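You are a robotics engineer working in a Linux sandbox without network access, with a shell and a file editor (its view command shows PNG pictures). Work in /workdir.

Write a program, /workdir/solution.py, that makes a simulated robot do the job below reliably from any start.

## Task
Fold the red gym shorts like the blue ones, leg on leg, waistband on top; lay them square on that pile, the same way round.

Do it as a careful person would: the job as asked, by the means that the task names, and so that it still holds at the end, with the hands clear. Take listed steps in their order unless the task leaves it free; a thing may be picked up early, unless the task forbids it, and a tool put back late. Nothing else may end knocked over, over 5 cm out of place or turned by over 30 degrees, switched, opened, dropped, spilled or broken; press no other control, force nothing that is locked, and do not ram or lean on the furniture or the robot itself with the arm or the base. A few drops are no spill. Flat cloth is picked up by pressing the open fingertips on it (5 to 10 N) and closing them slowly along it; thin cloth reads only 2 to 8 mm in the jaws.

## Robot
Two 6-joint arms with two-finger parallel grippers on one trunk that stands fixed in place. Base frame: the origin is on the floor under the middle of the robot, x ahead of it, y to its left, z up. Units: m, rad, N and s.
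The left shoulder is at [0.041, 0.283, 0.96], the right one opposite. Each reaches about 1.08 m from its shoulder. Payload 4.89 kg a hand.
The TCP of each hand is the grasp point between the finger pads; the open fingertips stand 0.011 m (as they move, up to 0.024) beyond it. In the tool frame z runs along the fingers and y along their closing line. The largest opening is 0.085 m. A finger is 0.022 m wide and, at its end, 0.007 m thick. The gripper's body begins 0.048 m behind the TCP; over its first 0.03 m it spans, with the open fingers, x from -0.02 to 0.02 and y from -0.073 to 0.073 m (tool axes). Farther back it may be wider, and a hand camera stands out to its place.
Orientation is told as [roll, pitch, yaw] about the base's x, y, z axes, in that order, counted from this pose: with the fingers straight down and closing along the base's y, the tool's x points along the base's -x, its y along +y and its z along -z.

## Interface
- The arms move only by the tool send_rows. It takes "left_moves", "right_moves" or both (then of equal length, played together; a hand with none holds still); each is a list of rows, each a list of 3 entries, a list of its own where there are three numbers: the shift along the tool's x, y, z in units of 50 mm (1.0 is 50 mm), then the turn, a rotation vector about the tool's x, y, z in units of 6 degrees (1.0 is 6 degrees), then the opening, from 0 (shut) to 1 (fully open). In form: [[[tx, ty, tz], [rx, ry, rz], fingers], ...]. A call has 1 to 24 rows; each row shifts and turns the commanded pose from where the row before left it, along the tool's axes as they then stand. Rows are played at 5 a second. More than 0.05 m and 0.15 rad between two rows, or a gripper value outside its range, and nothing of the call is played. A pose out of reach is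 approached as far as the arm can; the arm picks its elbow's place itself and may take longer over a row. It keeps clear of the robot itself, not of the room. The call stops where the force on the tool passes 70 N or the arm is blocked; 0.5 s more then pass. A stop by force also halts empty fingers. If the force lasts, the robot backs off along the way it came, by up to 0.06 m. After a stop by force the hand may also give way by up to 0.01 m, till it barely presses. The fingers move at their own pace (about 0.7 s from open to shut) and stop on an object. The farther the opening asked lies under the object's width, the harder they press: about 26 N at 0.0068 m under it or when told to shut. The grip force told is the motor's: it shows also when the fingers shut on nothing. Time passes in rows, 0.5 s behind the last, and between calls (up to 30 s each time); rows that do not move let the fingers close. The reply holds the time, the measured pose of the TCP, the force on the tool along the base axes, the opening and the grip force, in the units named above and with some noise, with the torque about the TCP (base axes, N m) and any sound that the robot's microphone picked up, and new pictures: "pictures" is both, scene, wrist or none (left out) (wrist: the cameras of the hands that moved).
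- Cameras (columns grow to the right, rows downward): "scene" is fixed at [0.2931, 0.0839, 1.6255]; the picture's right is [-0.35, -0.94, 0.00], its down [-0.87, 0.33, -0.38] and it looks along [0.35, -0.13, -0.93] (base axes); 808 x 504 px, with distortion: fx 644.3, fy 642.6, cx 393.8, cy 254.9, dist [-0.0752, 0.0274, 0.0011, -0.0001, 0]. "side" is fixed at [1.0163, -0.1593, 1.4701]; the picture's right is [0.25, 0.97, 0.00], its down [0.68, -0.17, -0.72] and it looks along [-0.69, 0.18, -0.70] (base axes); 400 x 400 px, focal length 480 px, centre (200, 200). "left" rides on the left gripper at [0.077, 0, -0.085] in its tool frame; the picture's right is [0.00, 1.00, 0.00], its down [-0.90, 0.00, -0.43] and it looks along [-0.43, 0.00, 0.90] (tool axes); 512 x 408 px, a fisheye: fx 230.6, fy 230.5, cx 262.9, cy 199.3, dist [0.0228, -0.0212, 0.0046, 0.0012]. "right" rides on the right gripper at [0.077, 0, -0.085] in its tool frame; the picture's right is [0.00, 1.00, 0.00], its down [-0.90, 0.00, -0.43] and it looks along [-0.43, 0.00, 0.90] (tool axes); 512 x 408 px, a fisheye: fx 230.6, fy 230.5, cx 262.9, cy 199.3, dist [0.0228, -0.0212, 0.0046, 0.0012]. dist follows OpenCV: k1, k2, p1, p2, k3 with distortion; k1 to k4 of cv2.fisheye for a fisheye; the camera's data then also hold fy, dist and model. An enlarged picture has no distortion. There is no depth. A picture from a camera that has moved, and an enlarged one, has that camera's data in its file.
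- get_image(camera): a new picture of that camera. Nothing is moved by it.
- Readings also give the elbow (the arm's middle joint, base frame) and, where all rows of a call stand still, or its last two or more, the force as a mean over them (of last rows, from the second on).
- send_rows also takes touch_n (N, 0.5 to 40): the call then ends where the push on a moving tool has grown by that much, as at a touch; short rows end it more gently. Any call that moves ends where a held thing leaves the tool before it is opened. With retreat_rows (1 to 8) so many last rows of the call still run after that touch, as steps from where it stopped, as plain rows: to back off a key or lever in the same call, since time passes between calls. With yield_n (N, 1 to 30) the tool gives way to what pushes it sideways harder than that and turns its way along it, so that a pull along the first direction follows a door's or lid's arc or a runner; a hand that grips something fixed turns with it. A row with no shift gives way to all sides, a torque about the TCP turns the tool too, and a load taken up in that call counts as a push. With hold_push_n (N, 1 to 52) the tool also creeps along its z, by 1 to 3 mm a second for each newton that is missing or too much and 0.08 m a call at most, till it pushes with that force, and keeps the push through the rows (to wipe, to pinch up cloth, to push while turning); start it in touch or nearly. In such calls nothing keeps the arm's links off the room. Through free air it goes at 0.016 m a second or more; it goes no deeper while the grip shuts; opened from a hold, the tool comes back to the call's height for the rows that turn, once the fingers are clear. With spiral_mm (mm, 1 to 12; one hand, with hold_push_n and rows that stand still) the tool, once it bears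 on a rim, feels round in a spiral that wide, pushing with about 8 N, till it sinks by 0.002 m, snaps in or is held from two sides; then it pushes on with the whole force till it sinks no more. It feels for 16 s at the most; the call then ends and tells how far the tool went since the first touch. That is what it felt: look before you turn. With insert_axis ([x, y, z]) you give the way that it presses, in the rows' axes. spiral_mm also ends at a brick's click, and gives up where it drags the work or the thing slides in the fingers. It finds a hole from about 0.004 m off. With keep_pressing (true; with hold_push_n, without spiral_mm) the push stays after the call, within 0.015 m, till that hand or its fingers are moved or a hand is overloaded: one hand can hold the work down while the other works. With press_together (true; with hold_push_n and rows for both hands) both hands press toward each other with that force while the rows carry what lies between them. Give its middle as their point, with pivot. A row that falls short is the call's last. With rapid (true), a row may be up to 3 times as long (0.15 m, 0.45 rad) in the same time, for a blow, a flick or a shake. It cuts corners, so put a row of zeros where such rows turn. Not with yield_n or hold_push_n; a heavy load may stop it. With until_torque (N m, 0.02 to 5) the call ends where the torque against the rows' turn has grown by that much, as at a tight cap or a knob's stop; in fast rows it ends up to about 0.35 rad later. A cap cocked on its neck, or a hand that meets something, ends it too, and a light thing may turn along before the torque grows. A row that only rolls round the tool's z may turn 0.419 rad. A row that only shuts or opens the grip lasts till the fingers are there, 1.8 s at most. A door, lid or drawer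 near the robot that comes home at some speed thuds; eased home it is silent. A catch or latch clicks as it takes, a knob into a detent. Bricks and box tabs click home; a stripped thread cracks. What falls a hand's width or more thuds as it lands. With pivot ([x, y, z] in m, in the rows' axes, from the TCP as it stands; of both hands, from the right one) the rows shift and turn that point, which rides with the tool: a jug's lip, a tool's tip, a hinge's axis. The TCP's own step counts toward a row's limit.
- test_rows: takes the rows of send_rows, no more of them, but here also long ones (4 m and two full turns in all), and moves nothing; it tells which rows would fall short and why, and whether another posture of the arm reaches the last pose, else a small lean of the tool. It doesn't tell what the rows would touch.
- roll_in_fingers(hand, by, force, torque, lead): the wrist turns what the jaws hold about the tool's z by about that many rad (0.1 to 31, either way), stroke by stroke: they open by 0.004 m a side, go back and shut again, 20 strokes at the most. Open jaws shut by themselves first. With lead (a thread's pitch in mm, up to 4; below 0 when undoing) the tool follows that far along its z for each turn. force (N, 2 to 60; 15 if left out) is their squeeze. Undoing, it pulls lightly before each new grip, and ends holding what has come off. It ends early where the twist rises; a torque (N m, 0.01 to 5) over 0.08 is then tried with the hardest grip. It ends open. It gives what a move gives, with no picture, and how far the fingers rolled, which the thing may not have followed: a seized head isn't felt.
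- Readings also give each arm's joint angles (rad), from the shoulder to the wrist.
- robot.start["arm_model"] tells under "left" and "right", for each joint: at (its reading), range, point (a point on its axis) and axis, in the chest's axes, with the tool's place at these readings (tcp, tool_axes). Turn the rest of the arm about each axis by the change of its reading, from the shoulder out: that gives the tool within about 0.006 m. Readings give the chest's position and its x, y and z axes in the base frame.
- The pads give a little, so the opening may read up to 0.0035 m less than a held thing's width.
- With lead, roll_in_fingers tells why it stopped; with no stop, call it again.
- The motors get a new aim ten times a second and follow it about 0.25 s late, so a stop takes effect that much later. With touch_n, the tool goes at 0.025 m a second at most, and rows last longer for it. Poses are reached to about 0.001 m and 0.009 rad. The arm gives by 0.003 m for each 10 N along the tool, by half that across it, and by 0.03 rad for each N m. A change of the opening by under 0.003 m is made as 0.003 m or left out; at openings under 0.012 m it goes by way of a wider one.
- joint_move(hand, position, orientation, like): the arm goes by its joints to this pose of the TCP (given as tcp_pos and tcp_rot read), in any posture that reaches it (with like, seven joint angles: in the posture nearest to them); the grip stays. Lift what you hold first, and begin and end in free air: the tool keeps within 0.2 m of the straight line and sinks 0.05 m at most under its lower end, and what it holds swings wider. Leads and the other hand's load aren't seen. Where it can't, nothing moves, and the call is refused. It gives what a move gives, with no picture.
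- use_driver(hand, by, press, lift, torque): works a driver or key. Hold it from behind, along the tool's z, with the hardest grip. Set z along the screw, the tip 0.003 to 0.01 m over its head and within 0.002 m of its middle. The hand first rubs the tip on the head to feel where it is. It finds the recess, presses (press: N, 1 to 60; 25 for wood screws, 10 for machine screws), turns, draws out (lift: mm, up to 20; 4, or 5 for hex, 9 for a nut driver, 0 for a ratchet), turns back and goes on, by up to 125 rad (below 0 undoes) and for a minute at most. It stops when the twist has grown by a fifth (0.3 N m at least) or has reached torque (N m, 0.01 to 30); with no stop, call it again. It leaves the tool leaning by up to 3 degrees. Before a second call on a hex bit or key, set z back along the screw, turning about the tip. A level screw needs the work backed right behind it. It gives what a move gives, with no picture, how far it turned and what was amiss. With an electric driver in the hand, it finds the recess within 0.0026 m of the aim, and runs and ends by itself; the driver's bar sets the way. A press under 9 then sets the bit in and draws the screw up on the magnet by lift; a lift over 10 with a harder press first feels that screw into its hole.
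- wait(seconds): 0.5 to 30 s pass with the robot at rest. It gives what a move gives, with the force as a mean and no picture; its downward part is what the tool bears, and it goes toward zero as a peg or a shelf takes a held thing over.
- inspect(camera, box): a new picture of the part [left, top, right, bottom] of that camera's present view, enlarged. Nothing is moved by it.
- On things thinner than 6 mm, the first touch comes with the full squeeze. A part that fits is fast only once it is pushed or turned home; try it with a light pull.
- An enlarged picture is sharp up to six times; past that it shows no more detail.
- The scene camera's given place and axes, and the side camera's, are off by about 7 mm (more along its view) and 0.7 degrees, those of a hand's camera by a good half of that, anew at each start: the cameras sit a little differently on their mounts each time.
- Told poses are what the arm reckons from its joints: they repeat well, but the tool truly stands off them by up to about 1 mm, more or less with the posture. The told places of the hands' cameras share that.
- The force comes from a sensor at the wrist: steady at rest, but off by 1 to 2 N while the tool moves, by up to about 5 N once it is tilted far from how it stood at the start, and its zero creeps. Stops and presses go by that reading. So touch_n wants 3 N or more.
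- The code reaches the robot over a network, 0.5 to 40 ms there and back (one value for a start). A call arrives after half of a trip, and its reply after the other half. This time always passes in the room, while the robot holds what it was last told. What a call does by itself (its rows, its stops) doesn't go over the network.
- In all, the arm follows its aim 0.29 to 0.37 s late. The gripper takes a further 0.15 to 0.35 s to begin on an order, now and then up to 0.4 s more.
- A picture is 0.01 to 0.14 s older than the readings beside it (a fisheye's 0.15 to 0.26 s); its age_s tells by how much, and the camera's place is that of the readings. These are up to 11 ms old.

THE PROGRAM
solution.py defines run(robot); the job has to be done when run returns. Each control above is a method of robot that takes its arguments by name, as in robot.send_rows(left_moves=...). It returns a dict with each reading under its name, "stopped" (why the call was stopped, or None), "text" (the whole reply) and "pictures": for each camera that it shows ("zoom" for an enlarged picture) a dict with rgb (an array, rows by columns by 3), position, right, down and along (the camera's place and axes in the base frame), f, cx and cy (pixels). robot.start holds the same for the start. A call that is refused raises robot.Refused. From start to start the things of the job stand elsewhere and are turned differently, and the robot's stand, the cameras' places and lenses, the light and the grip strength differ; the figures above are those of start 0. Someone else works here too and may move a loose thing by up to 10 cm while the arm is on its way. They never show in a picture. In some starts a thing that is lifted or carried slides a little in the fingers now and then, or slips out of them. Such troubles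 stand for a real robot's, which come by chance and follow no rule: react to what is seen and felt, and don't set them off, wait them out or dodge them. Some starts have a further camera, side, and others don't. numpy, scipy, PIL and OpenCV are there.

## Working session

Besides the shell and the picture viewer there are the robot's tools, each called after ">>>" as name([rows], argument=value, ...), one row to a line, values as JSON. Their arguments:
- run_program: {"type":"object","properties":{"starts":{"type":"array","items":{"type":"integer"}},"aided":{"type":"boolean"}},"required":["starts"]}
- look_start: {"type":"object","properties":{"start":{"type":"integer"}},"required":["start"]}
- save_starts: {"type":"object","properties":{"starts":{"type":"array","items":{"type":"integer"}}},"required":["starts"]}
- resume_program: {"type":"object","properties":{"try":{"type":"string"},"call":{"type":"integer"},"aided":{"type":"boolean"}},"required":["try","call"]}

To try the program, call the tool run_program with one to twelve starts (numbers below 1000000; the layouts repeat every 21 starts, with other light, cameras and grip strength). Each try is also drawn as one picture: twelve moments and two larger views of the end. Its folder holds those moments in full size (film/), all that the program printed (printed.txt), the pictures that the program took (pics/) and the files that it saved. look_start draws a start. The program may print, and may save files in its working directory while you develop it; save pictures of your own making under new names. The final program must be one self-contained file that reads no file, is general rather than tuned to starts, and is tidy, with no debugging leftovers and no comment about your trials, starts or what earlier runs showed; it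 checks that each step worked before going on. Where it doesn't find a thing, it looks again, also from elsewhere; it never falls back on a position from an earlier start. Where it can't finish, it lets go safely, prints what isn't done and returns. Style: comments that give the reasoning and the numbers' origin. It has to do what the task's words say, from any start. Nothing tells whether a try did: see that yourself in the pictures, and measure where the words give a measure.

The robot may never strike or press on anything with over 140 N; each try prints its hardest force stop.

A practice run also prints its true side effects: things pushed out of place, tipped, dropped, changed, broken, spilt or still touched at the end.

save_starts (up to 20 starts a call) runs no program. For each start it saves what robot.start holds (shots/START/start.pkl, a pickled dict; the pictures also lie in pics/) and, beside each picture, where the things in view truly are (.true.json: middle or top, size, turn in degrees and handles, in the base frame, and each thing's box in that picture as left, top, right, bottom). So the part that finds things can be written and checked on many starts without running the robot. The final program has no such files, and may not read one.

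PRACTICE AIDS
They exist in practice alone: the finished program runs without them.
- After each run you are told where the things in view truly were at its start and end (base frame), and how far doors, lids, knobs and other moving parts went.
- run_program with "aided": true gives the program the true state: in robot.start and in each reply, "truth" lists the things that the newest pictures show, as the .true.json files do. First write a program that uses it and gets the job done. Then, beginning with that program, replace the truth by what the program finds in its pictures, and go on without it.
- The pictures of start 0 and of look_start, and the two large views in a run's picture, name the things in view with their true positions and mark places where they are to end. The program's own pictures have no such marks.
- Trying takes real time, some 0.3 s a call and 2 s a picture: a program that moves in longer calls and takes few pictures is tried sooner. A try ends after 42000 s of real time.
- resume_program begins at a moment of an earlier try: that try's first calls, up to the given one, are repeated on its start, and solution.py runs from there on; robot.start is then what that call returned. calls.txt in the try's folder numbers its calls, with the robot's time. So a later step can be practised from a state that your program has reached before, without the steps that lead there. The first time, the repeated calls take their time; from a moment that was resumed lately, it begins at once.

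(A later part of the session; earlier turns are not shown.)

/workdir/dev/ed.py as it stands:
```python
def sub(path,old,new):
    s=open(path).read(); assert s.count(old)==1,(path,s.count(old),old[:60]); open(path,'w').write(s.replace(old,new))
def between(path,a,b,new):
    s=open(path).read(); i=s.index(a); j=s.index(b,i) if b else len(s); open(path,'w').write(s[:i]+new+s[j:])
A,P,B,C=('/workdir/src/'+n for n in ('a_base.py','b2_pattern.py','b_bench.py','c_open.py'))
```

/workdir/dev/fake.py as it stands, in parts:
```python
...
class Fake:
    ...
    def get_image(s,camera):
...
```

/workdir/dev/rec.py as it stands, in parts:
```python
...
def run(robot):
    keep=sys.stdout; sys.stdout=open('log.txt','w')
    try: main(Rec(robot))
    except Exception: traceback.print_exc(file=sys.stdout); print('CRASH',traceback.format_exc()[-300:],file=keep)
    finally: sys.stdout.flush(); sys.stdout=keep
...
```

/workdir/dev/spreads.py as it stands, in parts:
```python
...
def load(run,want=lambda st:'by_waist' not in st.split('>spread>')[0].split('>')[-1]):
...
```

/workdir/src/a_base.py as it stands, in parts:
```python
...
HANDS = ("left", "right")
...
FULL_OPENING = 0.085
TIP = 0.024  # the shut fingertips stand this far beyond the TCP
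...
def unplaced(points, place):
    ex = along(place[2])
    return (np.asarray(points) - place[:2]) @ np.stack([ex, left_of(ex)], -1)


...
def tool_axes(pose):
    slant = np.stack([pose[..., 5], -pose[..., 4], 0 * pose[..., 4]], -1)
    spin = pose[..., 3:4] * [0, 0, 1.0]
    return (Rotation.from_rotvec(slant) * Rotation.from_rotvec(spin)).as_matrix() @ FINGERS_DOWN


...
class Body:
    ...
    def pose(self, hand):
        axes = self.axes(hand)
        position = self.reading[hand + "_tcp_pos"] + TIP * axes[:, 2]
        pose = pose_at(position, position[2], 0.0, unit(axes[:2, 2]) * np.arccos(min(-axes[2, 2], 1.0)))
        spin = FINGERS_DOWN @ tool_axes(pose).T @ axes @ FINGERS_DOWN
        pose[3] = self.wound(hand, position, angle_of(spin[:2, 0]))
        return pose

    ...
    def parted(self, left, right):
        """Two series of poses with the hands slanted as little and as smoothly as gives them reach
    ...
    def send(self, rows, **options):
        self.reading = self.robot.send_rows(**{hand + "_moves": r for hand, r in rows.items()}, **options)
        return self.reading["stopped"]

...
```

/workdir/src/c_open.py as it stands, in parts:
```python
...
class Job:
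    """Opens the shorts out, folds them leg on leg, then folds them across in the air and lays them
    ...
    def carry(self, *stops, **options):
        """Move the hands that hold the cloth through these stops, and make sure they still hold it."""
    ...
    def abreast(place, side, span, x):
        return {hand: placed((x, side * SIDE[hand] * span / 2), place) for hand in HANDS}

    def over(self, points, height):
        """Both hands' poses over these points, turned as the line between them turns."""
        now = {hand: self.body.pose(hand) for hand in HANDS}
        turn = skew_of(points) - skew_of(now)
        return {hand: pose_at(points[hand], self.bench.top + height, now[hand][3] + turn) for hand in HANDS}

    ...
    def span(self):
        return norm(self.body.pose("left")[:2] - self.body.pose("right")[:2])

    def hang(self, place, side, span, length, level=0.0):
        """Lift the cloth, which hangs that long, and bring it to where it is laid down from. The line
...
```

View /tmp/b.png

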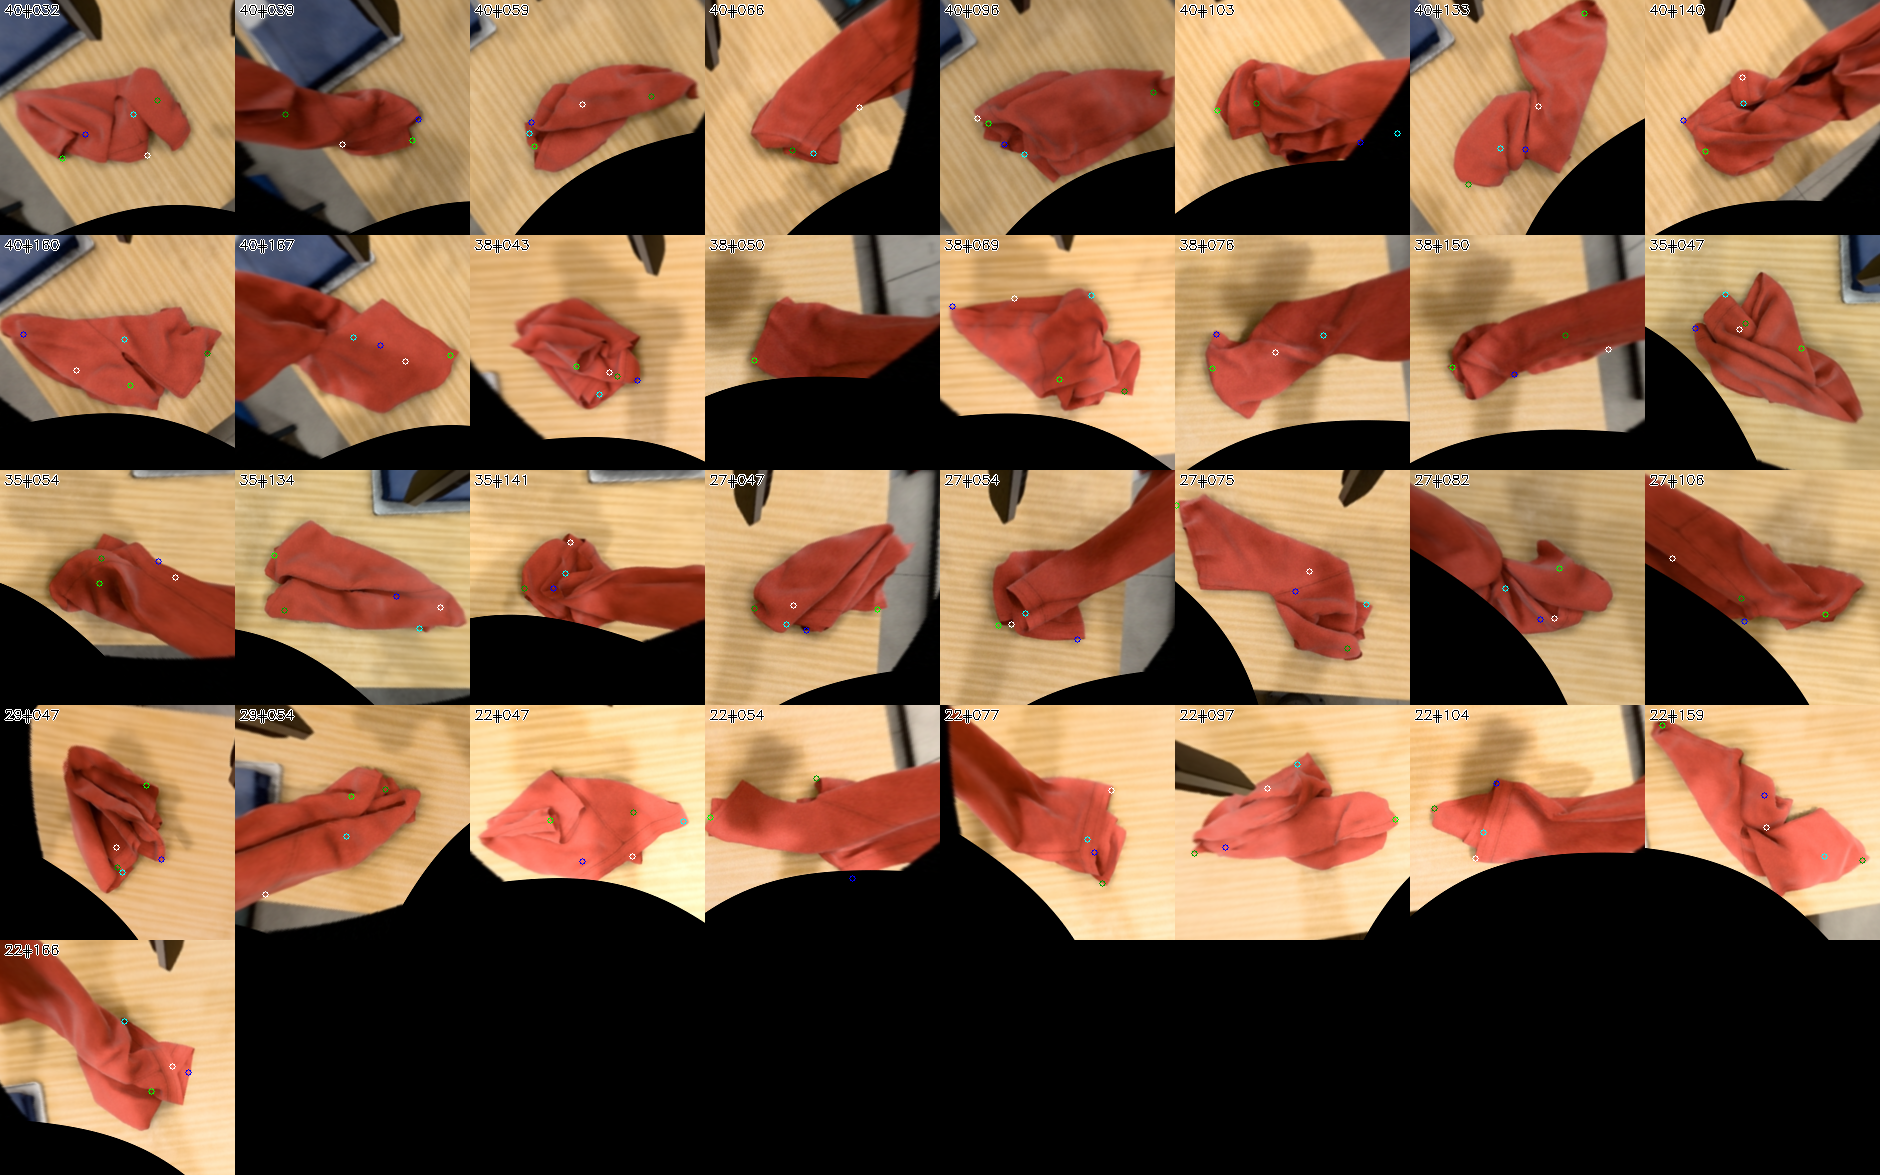

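View /tmp/a.png

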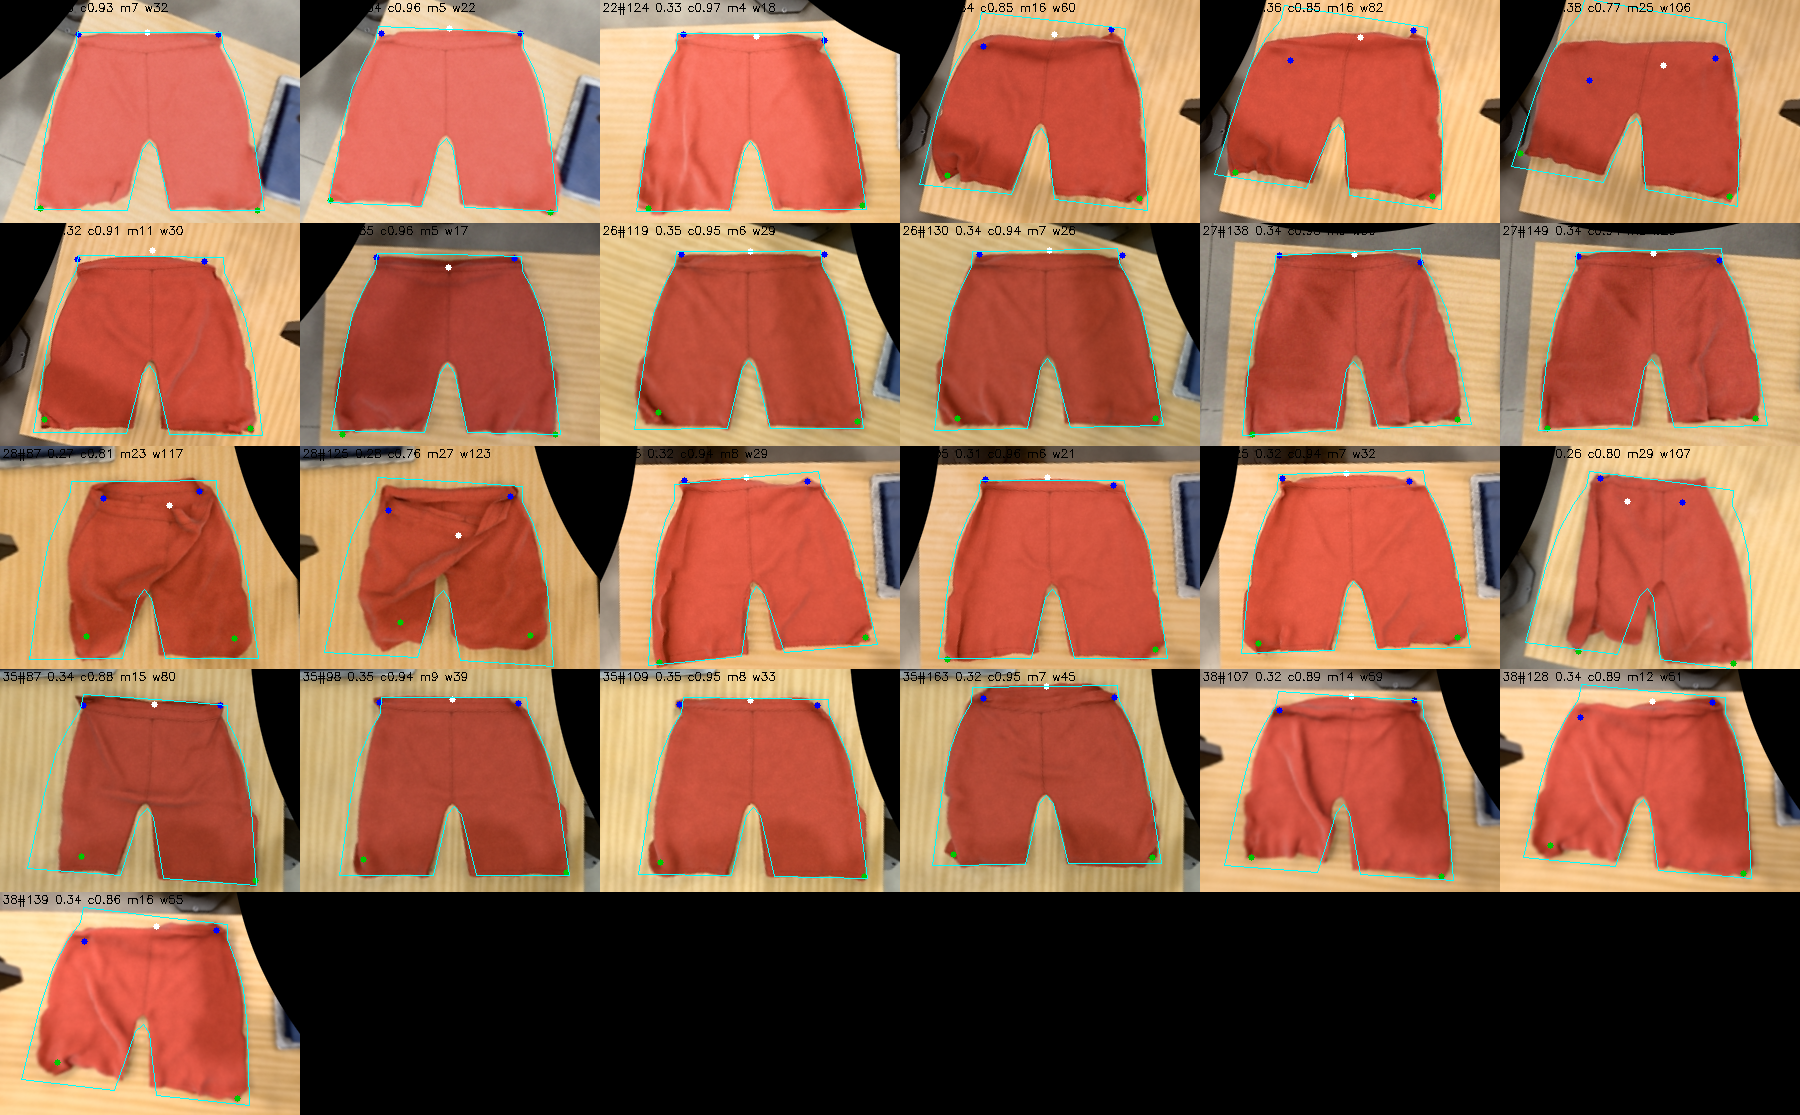

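```bash
cd /workdir && cat > dev/tuck.py <<'E'
import sys,re,glob,ast
exec(open('/workdir/src/a_base.py').read())
for s in sys.argv[2:]:
    L=open(f'/workdir/runs/{int(sys.argv[1]):03d}_start{s}/log.txt').read().split('\n');place=None
    for i,l in enumerate(L):
        if l.startswith('spread plan'): place=np.array(l.split('[')[1].split(']')[0].split(),float)
        if l.startswith('#') and 'by_waist>spread>' not in l and re.search(r'spread>(carry|lay>carry)',l):
            t=next(x for x in L[i+1:i+4] if 'TRUE' in x);v=np.array(re.findall(r'-?\d+\.\d+',t),float)[:15].reshape(5,3)
            o=np.c_[unplaced(v[:,:2],place),v[:,2]-0.75]
            if 'spread>carry' in l: hang=o
            elif hang[2:4,2].max()<0.33: print(s,l.split()[0],'hang (fwd,y,drop)',(np.c_[hang[2:,0]+0.492,hang[2:,1],0.492-hang[2:,2]]*100).round().astype(int).tolist(),'laid',((o[2:]*[-1,1,1]-[0.02,0,0])*100).round().astype(int).tolist())
E
python dev/tuck.py 19 21 22 23 24 26 27 28 29 30 35 38 40
```

```text
21 #49 hang (fwd,y,drop) [[4, 13, 36], [-5, -11, 36], [2, 1, 35]] laid [[32, 17, 1], [33, -15, 2], [31, -1, 3]]
21 #102 hang (fwd,y,drop) [[3, 23, 29], [3, -11, 34], [2, 6, 32]] laid [[24, 24, 1], [30, -11, 0], [27, 6, 0]]
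22 #110 hang (fwd,y,drop) [[-3, 12, 35], [6, -13, 36], [1, 3, 34]] laid [[31, 17, 1], [34, -15, 1], [32, 0, 0]]
23 #75 hang (fwd,y,drop) [[4, -12, 35], [3, 13, 35], [-5, -1, 34]] laid [[23, -12, 0], [30, 12, 0], [31, -2, 3]]
23 #145 hang (fwd,y,drop) [[6, -14, 35], [2, 13, 35], [0, 0, 34]] laid [[29, -15, 0], [31, 13, 1], [31, -2, 1]]
24 #57 hang (fwd,y,drop) [[-2, -17, 34], [4, 18, 31], [0, 0, 33]] laid [[32, -16, 1], [28, 20, 1], [31, 2, 0]]
26 #72 hang (fwd,y,drop) [[3, 18, 34], [1, -13, 36], [2, 1, 34]] laid [[30, 19, 1], [31, -15, 1], [29, 1, 2]]
26 #105 hang (fwd,y,drop) [[4, 17, 34], [2, -14, 36], [2, 0, 34]] laid [[29, 18, 0], [31, -15, 1], [30, 0, 2]]
27 #89 hang (fwd,y,drop) [[3, 7, 36], [-2, -22, 29], [-2, -5, 33]] laid [[30, 7, 0], [30, -21, 1], [31, -3, 1]]
27 #124 hang (fwd,y,drop) [[3, 12, 33], [4, -17, 34], [1, -1, 34]] laid [[29, 14, 0], [29, -20, 1], [30, -1, 1]]
28 #72 hang (fwd,y,drop) [[3, 11, 37], [3, -11, 36], [1, 1, 34]] laid [[29, 12, 0], [30, -13, 1], [29, 5, 0]]
28 #110 hang (fwd,y,drop) [[1, 14, 26], [-2, -19, 28], [0, -2, 29]] laid [[24, 11, 1], [27, -21, 0], [27, -4, 0]]
28 #159 hang (fwd,y,drop) [[4, -12, 36], [0, 17, 35], [-1, 3, 35]] laid [[29, -13, 2], [30, 18, 2], [31, 3, 1]]
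29 #71 hang (fwd,y,drop) [[7, -23, 27], [4, 7, 35], [1, -11, 33]] laid [[23, -24, 0], [28, 7, 1], [29, -10, 0]]
29 #91 hang (fwd,y,drop) [[-4, -12, 36], [-3, 14, 34], [-4, 0, 34]] laid [[36, -13, 1], [34, 12, 1], [34, 1, 2]]
29 #111 hang (fwd,y,drop) [[-3, -13, 36], [-2, 13, 33], [-3, 0, 34]] laid [[35, -13, 0], [33, 12, 1], [33, 1, 2]]
30 #121 hang (fwd,y,drop) [[3, 7, 34], [0, -20, 30], [-2, -6, 33]] laid [[27, 7, 0], [28, -19, 3], [30, -4, 0]]
35 #72 hang (fwd,y,drop) [[4, 6, 35], [1, -26, 24], [4, -11, 30]] laid [[28, 8, 0], [18, -27, 2], [24, -12, 0]]
35 #148 hang (fwd,y,drop) [[-1, -12, 32], [1, 11, 36], [0, 1, 33]] laid [[31, -10, 1], [32, 9, 1], [29, 5, 2]]
38 #93 hang (fwd,y,drop) [[4, -14, 34], [4, 14, 35], [-2, 0, 33]] laid [[25, -16, 1], [30, 14, 1], [30, 1, 1]]
38 #114 hang (fwd,y,drop) [[0, -16, 36], [-2, 14, 36], [-3, 0, 35]] laid [[28, -16, 0], [35, 14, 1], [33, -2, 1]]
40 #174 hang (fwd,y,drop) [[1, 9, 36], [-3, -11, 35], [4, 2, 33]] laid [[30, 11, 0], [30, -11, 0], [30, 2, 1]]
```

```bash
cd /workdir && dev/lg.sh 19 23 150 | grep -B3 -A3 "^#74 "; sed -n 74,76p runs/019_start23/calls.txt; cat > dev/res.py <<'E'

def resumed(robot,folder,call,held=HANDS):
    """A Job as it stood after that call of an earlier run."""
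    now=robot.start;d=f'/workdir/runs/{folder}'
    robot.start=pickle.load(open(d+'/my/start.pkl','rb'));j=Job(robot);j.body.reading=now
    B=pickle.load(open(d+'/my/bench.pkl','rb'));b=j.bench
    b.mount_error,b.top,b.table,b.side,b.pile_seen=B['mount'],B['top'],B['table'],-1,True
    piles=[]
    for l in open(d+'/log.txt'):
        if l.startswith('#') and int(l[1:].split()[0])>call: break
        if l.startswith('spread plan'): j.place=np.array(l.split('[')[1].split(']')[0].split(),float)
        if l.startswith('pile'): piles.append(np.array(l.split('[')[1].split(']')[0].split(),float))
    b.pile=piles[-1];j.aside=b.pushed=unplaced(piles[-1][:2],piles[1])[1]
    for h in held: j.body.opening[h]=0.0
    return j
def true_pts(robot,place):
    v=np.array(robot.T['own_corners']+[robot.T['neck']]);return np.c_[unplaced(v[:,:2],place),v[:,2]-0.75]
cm=lambda a:(np.array(a)*100).round().astype(int).tolist()
E
cat > buildr.sh <<'E'
#!/bin/sh
cat src/a_base.py src/b2_pattern.py src/b_bench.py src/c_open.py dev/rec.py dev/res.py dev/$1.py > solution.py
E
python - <<'E'
exec(open('/workdir/dev/ed.py').read())
between(A,"        rows = {}\n        for hand, path in paths.items():\n            poses = np.vstack([path[0]",None,'''        if rapid:
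            options["rapid"] = True
        at = np.r_[np.zeros(1 + pause), at, np.full(settle, at[-1])]
        return self.play({hand: np.stack([np.interp(at, run, column) for column in path.T], -1)
                          for hand, path in paths.items()}, **options)

    def play(self, paths, **options):
        """One row from each pose to the next. Returns why the move was stopped, or None."""
        rows = {}
        for hand, poses in paths.items():
            axes = tool_axes(poses)
            back = axes[:-1].transpose(0, 2, 1)
            shifts = (back @ np.diff(poses[:, :3] - TIP * axes[:, :, 2], axis=0)[..., None])[..., 0] / 0.05
            turns = Rotation.from_matrix(back @ axes[1:]).as_rotvec(degrees=True) / 6
            fingers = self.opening[hand] / FULL_OPENING
            rows[hand] = [[s.tolist(), t.tolist(), fingers] for s, t in zip(shifts.round(6), turns.round(6))]
        for first in range(0, len(shifts), 24):
            stopped = self.send({hand: r[first:first + 24] for hand, r in rows.items()}, **options)
            if stopped:
                return stopped
        return None
''')
E
cat > dev/y1.py <<'E'
def main(robot):
    j=resumed(robot,'019_start23',74);b=j.bench;body=j.body;place=j.place
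    side=np.sign(unplaced(body.pose('left')[:2],place)[1]);span=j.span()-0.012
    at=lambda x,z:j.over(j.abreast(place,side,span,x),z)
    def rows(way):
        stops=[at(x,z) for x,z in way];P=body.parted(**{h:[s[h] for s in stops] for h in HANDS})
        return body.play({h:np.vstack([body.pose(h),P[h]]) for h in HANDS},rapid=True)
    def steps(x,z,d): return np.cumsum([(x,z)]+d,0)[1:]
    V={'old':((-0.49,0.49),lambda:j.carry(at(-0.42,0.39),at(-0.06,0.035),speed=0.2)),
       'sweep':((-0.49,0.38),lambda:j.carry(at(-0.28,0.27),at(-0.06,0.035),speed=0.2)),
       'fast':((-0.45,0.43),lambda:rows(steps(-0.45,0.43,[(0.1,-0.07),(0.1,-0.1),(0.09,-0.1),(0.07,-0.09),(0.03,-0.035)]))),
       'fling1':((-0.24,0.49),lambda:rows(steps(-0.24,0.49,[(-0.08,0),(-0.08,0),(0,-0.05),(0.07,-0.1),(0.08,-0.1),(0.08,-0.09),(0.07,-0.075),(0.04,-0.04)]))),
       'fling2':((-0.14,0.49),lambda:rows(steps(-0.14,0.49,[(-0.13,0),(-0.13,0),(0,-0.06),(0.08,-0.11),(0.09,-0.11),(0.08,-0.08),(0.06,-0.06),(0.03,-0.035)]))),
    }
    for name in list(V)*2:
        (x,z),go=V[name]
        if body.pose('left')[2]<b.top+0.2: j.carry(at(-0.3,0.42),at(x,z),settle=3)
        else: j.carry(at(x,z),settle=3)
        hang=true_pts(robot,place);t=body.reading['t']
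        try: go()
        except robot.Refused as e: print('REF',e)
        o=true_pts(robot,place)
        print('RES',name,'hang',cm(hang[2:,0]-x),cm(z-hang[2:,2]),'laid',cm(-0.06-o[2:,0]),'y',cm(o[2:,1]),'z',cm(o[2:,2]),robot.T['lies_open'],round(body.reading['t']-t,1))
        robot.get_image(camera='scene')
E
./buildr.sh y1
```

```text
#71 t=169.0 spread_by_tail>spread_by_corners>take>pinch n=5 {'hold_push_n': 7} l[0.624,0.586,0.776] F[0.9,-0.3,6.2] w0.0036 r[0.897,0.127,0.779] F[0.2
#72 t=175.4 spread_by_tail>spread_by_corners>spread>hang>carry n=24  l[0.524,0.726,1.263] F[-0.2,-1.1,-0.7] w0.0036 r[0.477,0.189,1.263] F[0.5,1.4,-0.
#73 t=176.9 spread_by_tail>spread_by_corners>spread>hang>carry n=4  l[0.515,0.733,1.262] F[0.0,-1.7,-1.1] w0.0036 r[0.445,0.198,1.263] F[0.6,1.5,-1.2]
#74 t=180.0 spread_by_tail>spread_by_corners>spread>carry n=4 {'touch_n': 5} l[0.521,0.784,1.265] F[-0.9,-4.7,-1.2] w0.0036 r[0.435,0.146,1.265] F[0.3
span 0.643
#75 t=184.5 spread_by_tail>spread_by_corners>spread>lay>carry n=19  l[0.986,0.72,0.79] F[-1.5,-4.7,0.4] w0.0036 r[0.899,0.078,0.789] F[0.3,4.9,2.3] w0
#76 t=186.6 spread_by_tail>spread_by_corners>spread>lay>let_go>grip n=1  l[0.985,0.72,0.79] F[0.4,-0.3,0.6] w0.0409 r[0.899,0.078,0.789] F[0.5,0.5,1.2
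74 180.0 s send_rows
75 184.5 s send_rows
76 186.6 s send_rows
```

>>> resume_program(try="019_start23", call=74, aided=true)

```text
start 23: the program ran to its end; ended at 254 s after 30 calls; force stops 0; side effects: pile tray was pushed out of place; gym shorts is still touched; picture: runs/020_start23/film.png
truly, at the start (base frame, m): red gym shorts middle [0.778, 0.224, 0.782], its own corners (two of the hem, then the upper outer ends) [[0.822, 0.23, 0.751], [0.774, 0.344, 0.752], [0.673, 0.313, 0.756], [0.69, 0.183, 0.752]], the middle of its top edge [0.728, 0.286, 0.751], 19% lying open; folded blue shorts middle [0.635, 0.76, 0.778], turned 96.0 degrees; folded blue shorts middle [0.646, 0.762, 0.762], turned 95.0 degrees; linen tray middle [0.632, 0.756, 0.756], turned 95.0 degrees
truly, at the end (base frame, m): red gym shorts middle [0.786, 0.43, 0.76], its own corners (two of the hem, then the upper outer ends) [[0.944, 0.742, 0.78], [0.847, 0.1, 0.772], [0.549, 0.301, 0.756], [0.627, 0.62, 0.758]], the middle of its top edge [0.588, 0.474, 0.754], 65% lying open; folded blue shorts middle [0.62, 0.901, 0.778], turned 96.0 degrees; folded blue shorts middle [0.631, 0.903, 0.762], turned 95.0 degrees; linen tray middle [0.618, 0.899, 0.756], turned 96.0 degrees
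```

```bash
cd /workdir && grep RES runs/020_start23/log.txt; cat dev/y1.py; wc -l src/*.py dev/*.py
```

```text
RES old hang [5, 3, -5] [37, 36, 35] laid [24, 28, 31] y [-12, 11, -2] z [0, 0, 3] 0.6 4.6
RES sweep hang [3, 4, -6] [37, 36, 35] laid [33, 32, 33] y [-15, 14, 0] z [0, 0, 1] 0.64 3.9
RES fast hang [0, 1, -9] [38, 36, 34] laid [32, 30, 32] y [-15, 14, 0] z [0, 0, 1] 0.62 2.0
RES fling1 hang [0, 1, -9] [38, 36, 34] laid [34, 30, 32] y [-15, 16, 2] z [1, 0, 0] 0.64 2.8
RES fling2 hang [4, 8, -3] [38, 35, 35] laid [33, 30, 32] y [-15, 17, 2] z [1, 1, 0] 0.65 2.4
RES old hang [1, 4, -7] [38, 36, 35] laid [33, 29, 32] y [-12, 11, 0] z [0, 0, 4] 0.62 4.2
RES sweep hang [1, 3, -7] [38, 36, 35] laid [34, 32, 33] y [-15, 16, 1] z [1, 1, 1] 0.65 3.9
RES fast hang [-1, 0, -9] [38, 37, 34] laid [33, 31, 32] y [-16, 15, 1] z [1, 1, 0] 0.64 1.8
RES fling1 hang [0, 1, -9] [38, 36, 34] laid [34, 30, 32] y [-16, 17, 2] z [1, 1, 1] 0.64 2.5
RES fling2 hang [4, 8, -3] [38, 35, 36] laid [34, 30, 32] y [-15, 17, 2] z [1, 1, 0] 0.65 2.4
def main(robot):
    j=resumed(robot,'019_start23',74);b=j.bench;body=j.body;place=j.place
    side=np.sign(unplaced(body.pose('left')[:2],place)[1]);span=j.span()-0.012
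    at=lambda x,z:j.over(j.abreast(place,side,span,x),z)
    def rows(way):
        stops=[at(x,z) for x,z in way];P=body.parted(**{h:[s[h] for s in stops] for h in HANDS})
        return body.play({h:np.vstack([body.pose(h),P[h]]) for h in HANDS},rapid=True)
    def steps(x,z,d): return np.cumsum([(x,z)]+d,0)[1:]
    V={'old':((-0.49,0.49),lambda:j.carry(at(-0.42,0.39),at(-0.06,0.035),speed=0.2)),
       'sweep':((-0.49,0.38),lambda:j.carry(at(-0.28,0.27),at(-0.06,0.035),speed=0.2)),
       'fast':((-0.45,0.43),lambda:rows(steps(-0.45,0.43,[(0.1,-0.07),(0.1,-0.1),(0.09,-0.1),(0.07,-0.09),(0.03,-0.035)]))),
       'fling1':((-0.24,0.49),lambda:rows(steps(-0.24,0.49,[(-0.08,0),(-0.08,0),(0,-0.05),(0.07,-0.1),(0.08,-0.1),(0.08,-0.09),(0.07,-0.075),(0.04,-0.04)]))),
       'fling2':((-0.14,0.49),lambda:rows(steps(-0.14,0.49,[(-0.13,0),(-0.13,0),(0,-0.06),(0.08,-0.11),(0.09,-0.11),(0.08,-0.08),(0.06,-0.06),(0.03,-0.035)]))),
    }
    for name in list(V)*2:
        (x,z),go=V[name]
        if body.pose('left')[2]<b.top+0.2: j.carry(at(-0.3,0.42),at(x,z),settle=3)
        else: j.carry(at(x,z),settle=3)
        hang=true_pts(robot,place);t=body.reading['t']
        try: go()
        except robot.Refused as e: print('REF',e)
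        o=true_pts(robot,place)
        print('RES',name,'hang',cm(hang[2:,0]-x),cm(z-hang[2:,2]),'laid',cm(-0.06-o[2:,0]),'y',cm(o[2:,1]),'z',cm(o[2:,2]),robot.T['lies_open'],round(body.reading['t']-t,1))
        robot.get_image(camera='scene')
   422 src/a_base.py
    69 src/b2_pattern.py
   385 src/b_bench.py
   580 src/c_open.py
    15 dev/band.py
    14 dev/e1.py
    35 dev/e2.py
     6 dev/e3.py
    25 dev/e4.py
    71 dev/e5.py
    13 dev/e6.py
     9 dev/e7.py
     5 dev/ed.py
    74 dev/fake.py
    32 dev/feas.py
    22 dev/fitsheet.py
    23 dev/geo.py
    88 dev/lib0.py
    22 dev/maps.py
    10 dev/mont.py
     8 dev/opens.py
    20 dev/plans.py
    36 dev/rec.py
    18 dev/res.py
    34 dev/sheet.py
    36 dev/spreads.py
    28 dev/t1.py
    21 dev/t2.py
    32 dev/t3.py
    20 dev/t3b.py
     3 dev/try.py
    11 dev/tuck.py
    33 dev/x1.py
    40 dev/x2.py
    20 dev/x3.py
    48 dev/x4.py
    24 dev/y1.py
  2352 total
```

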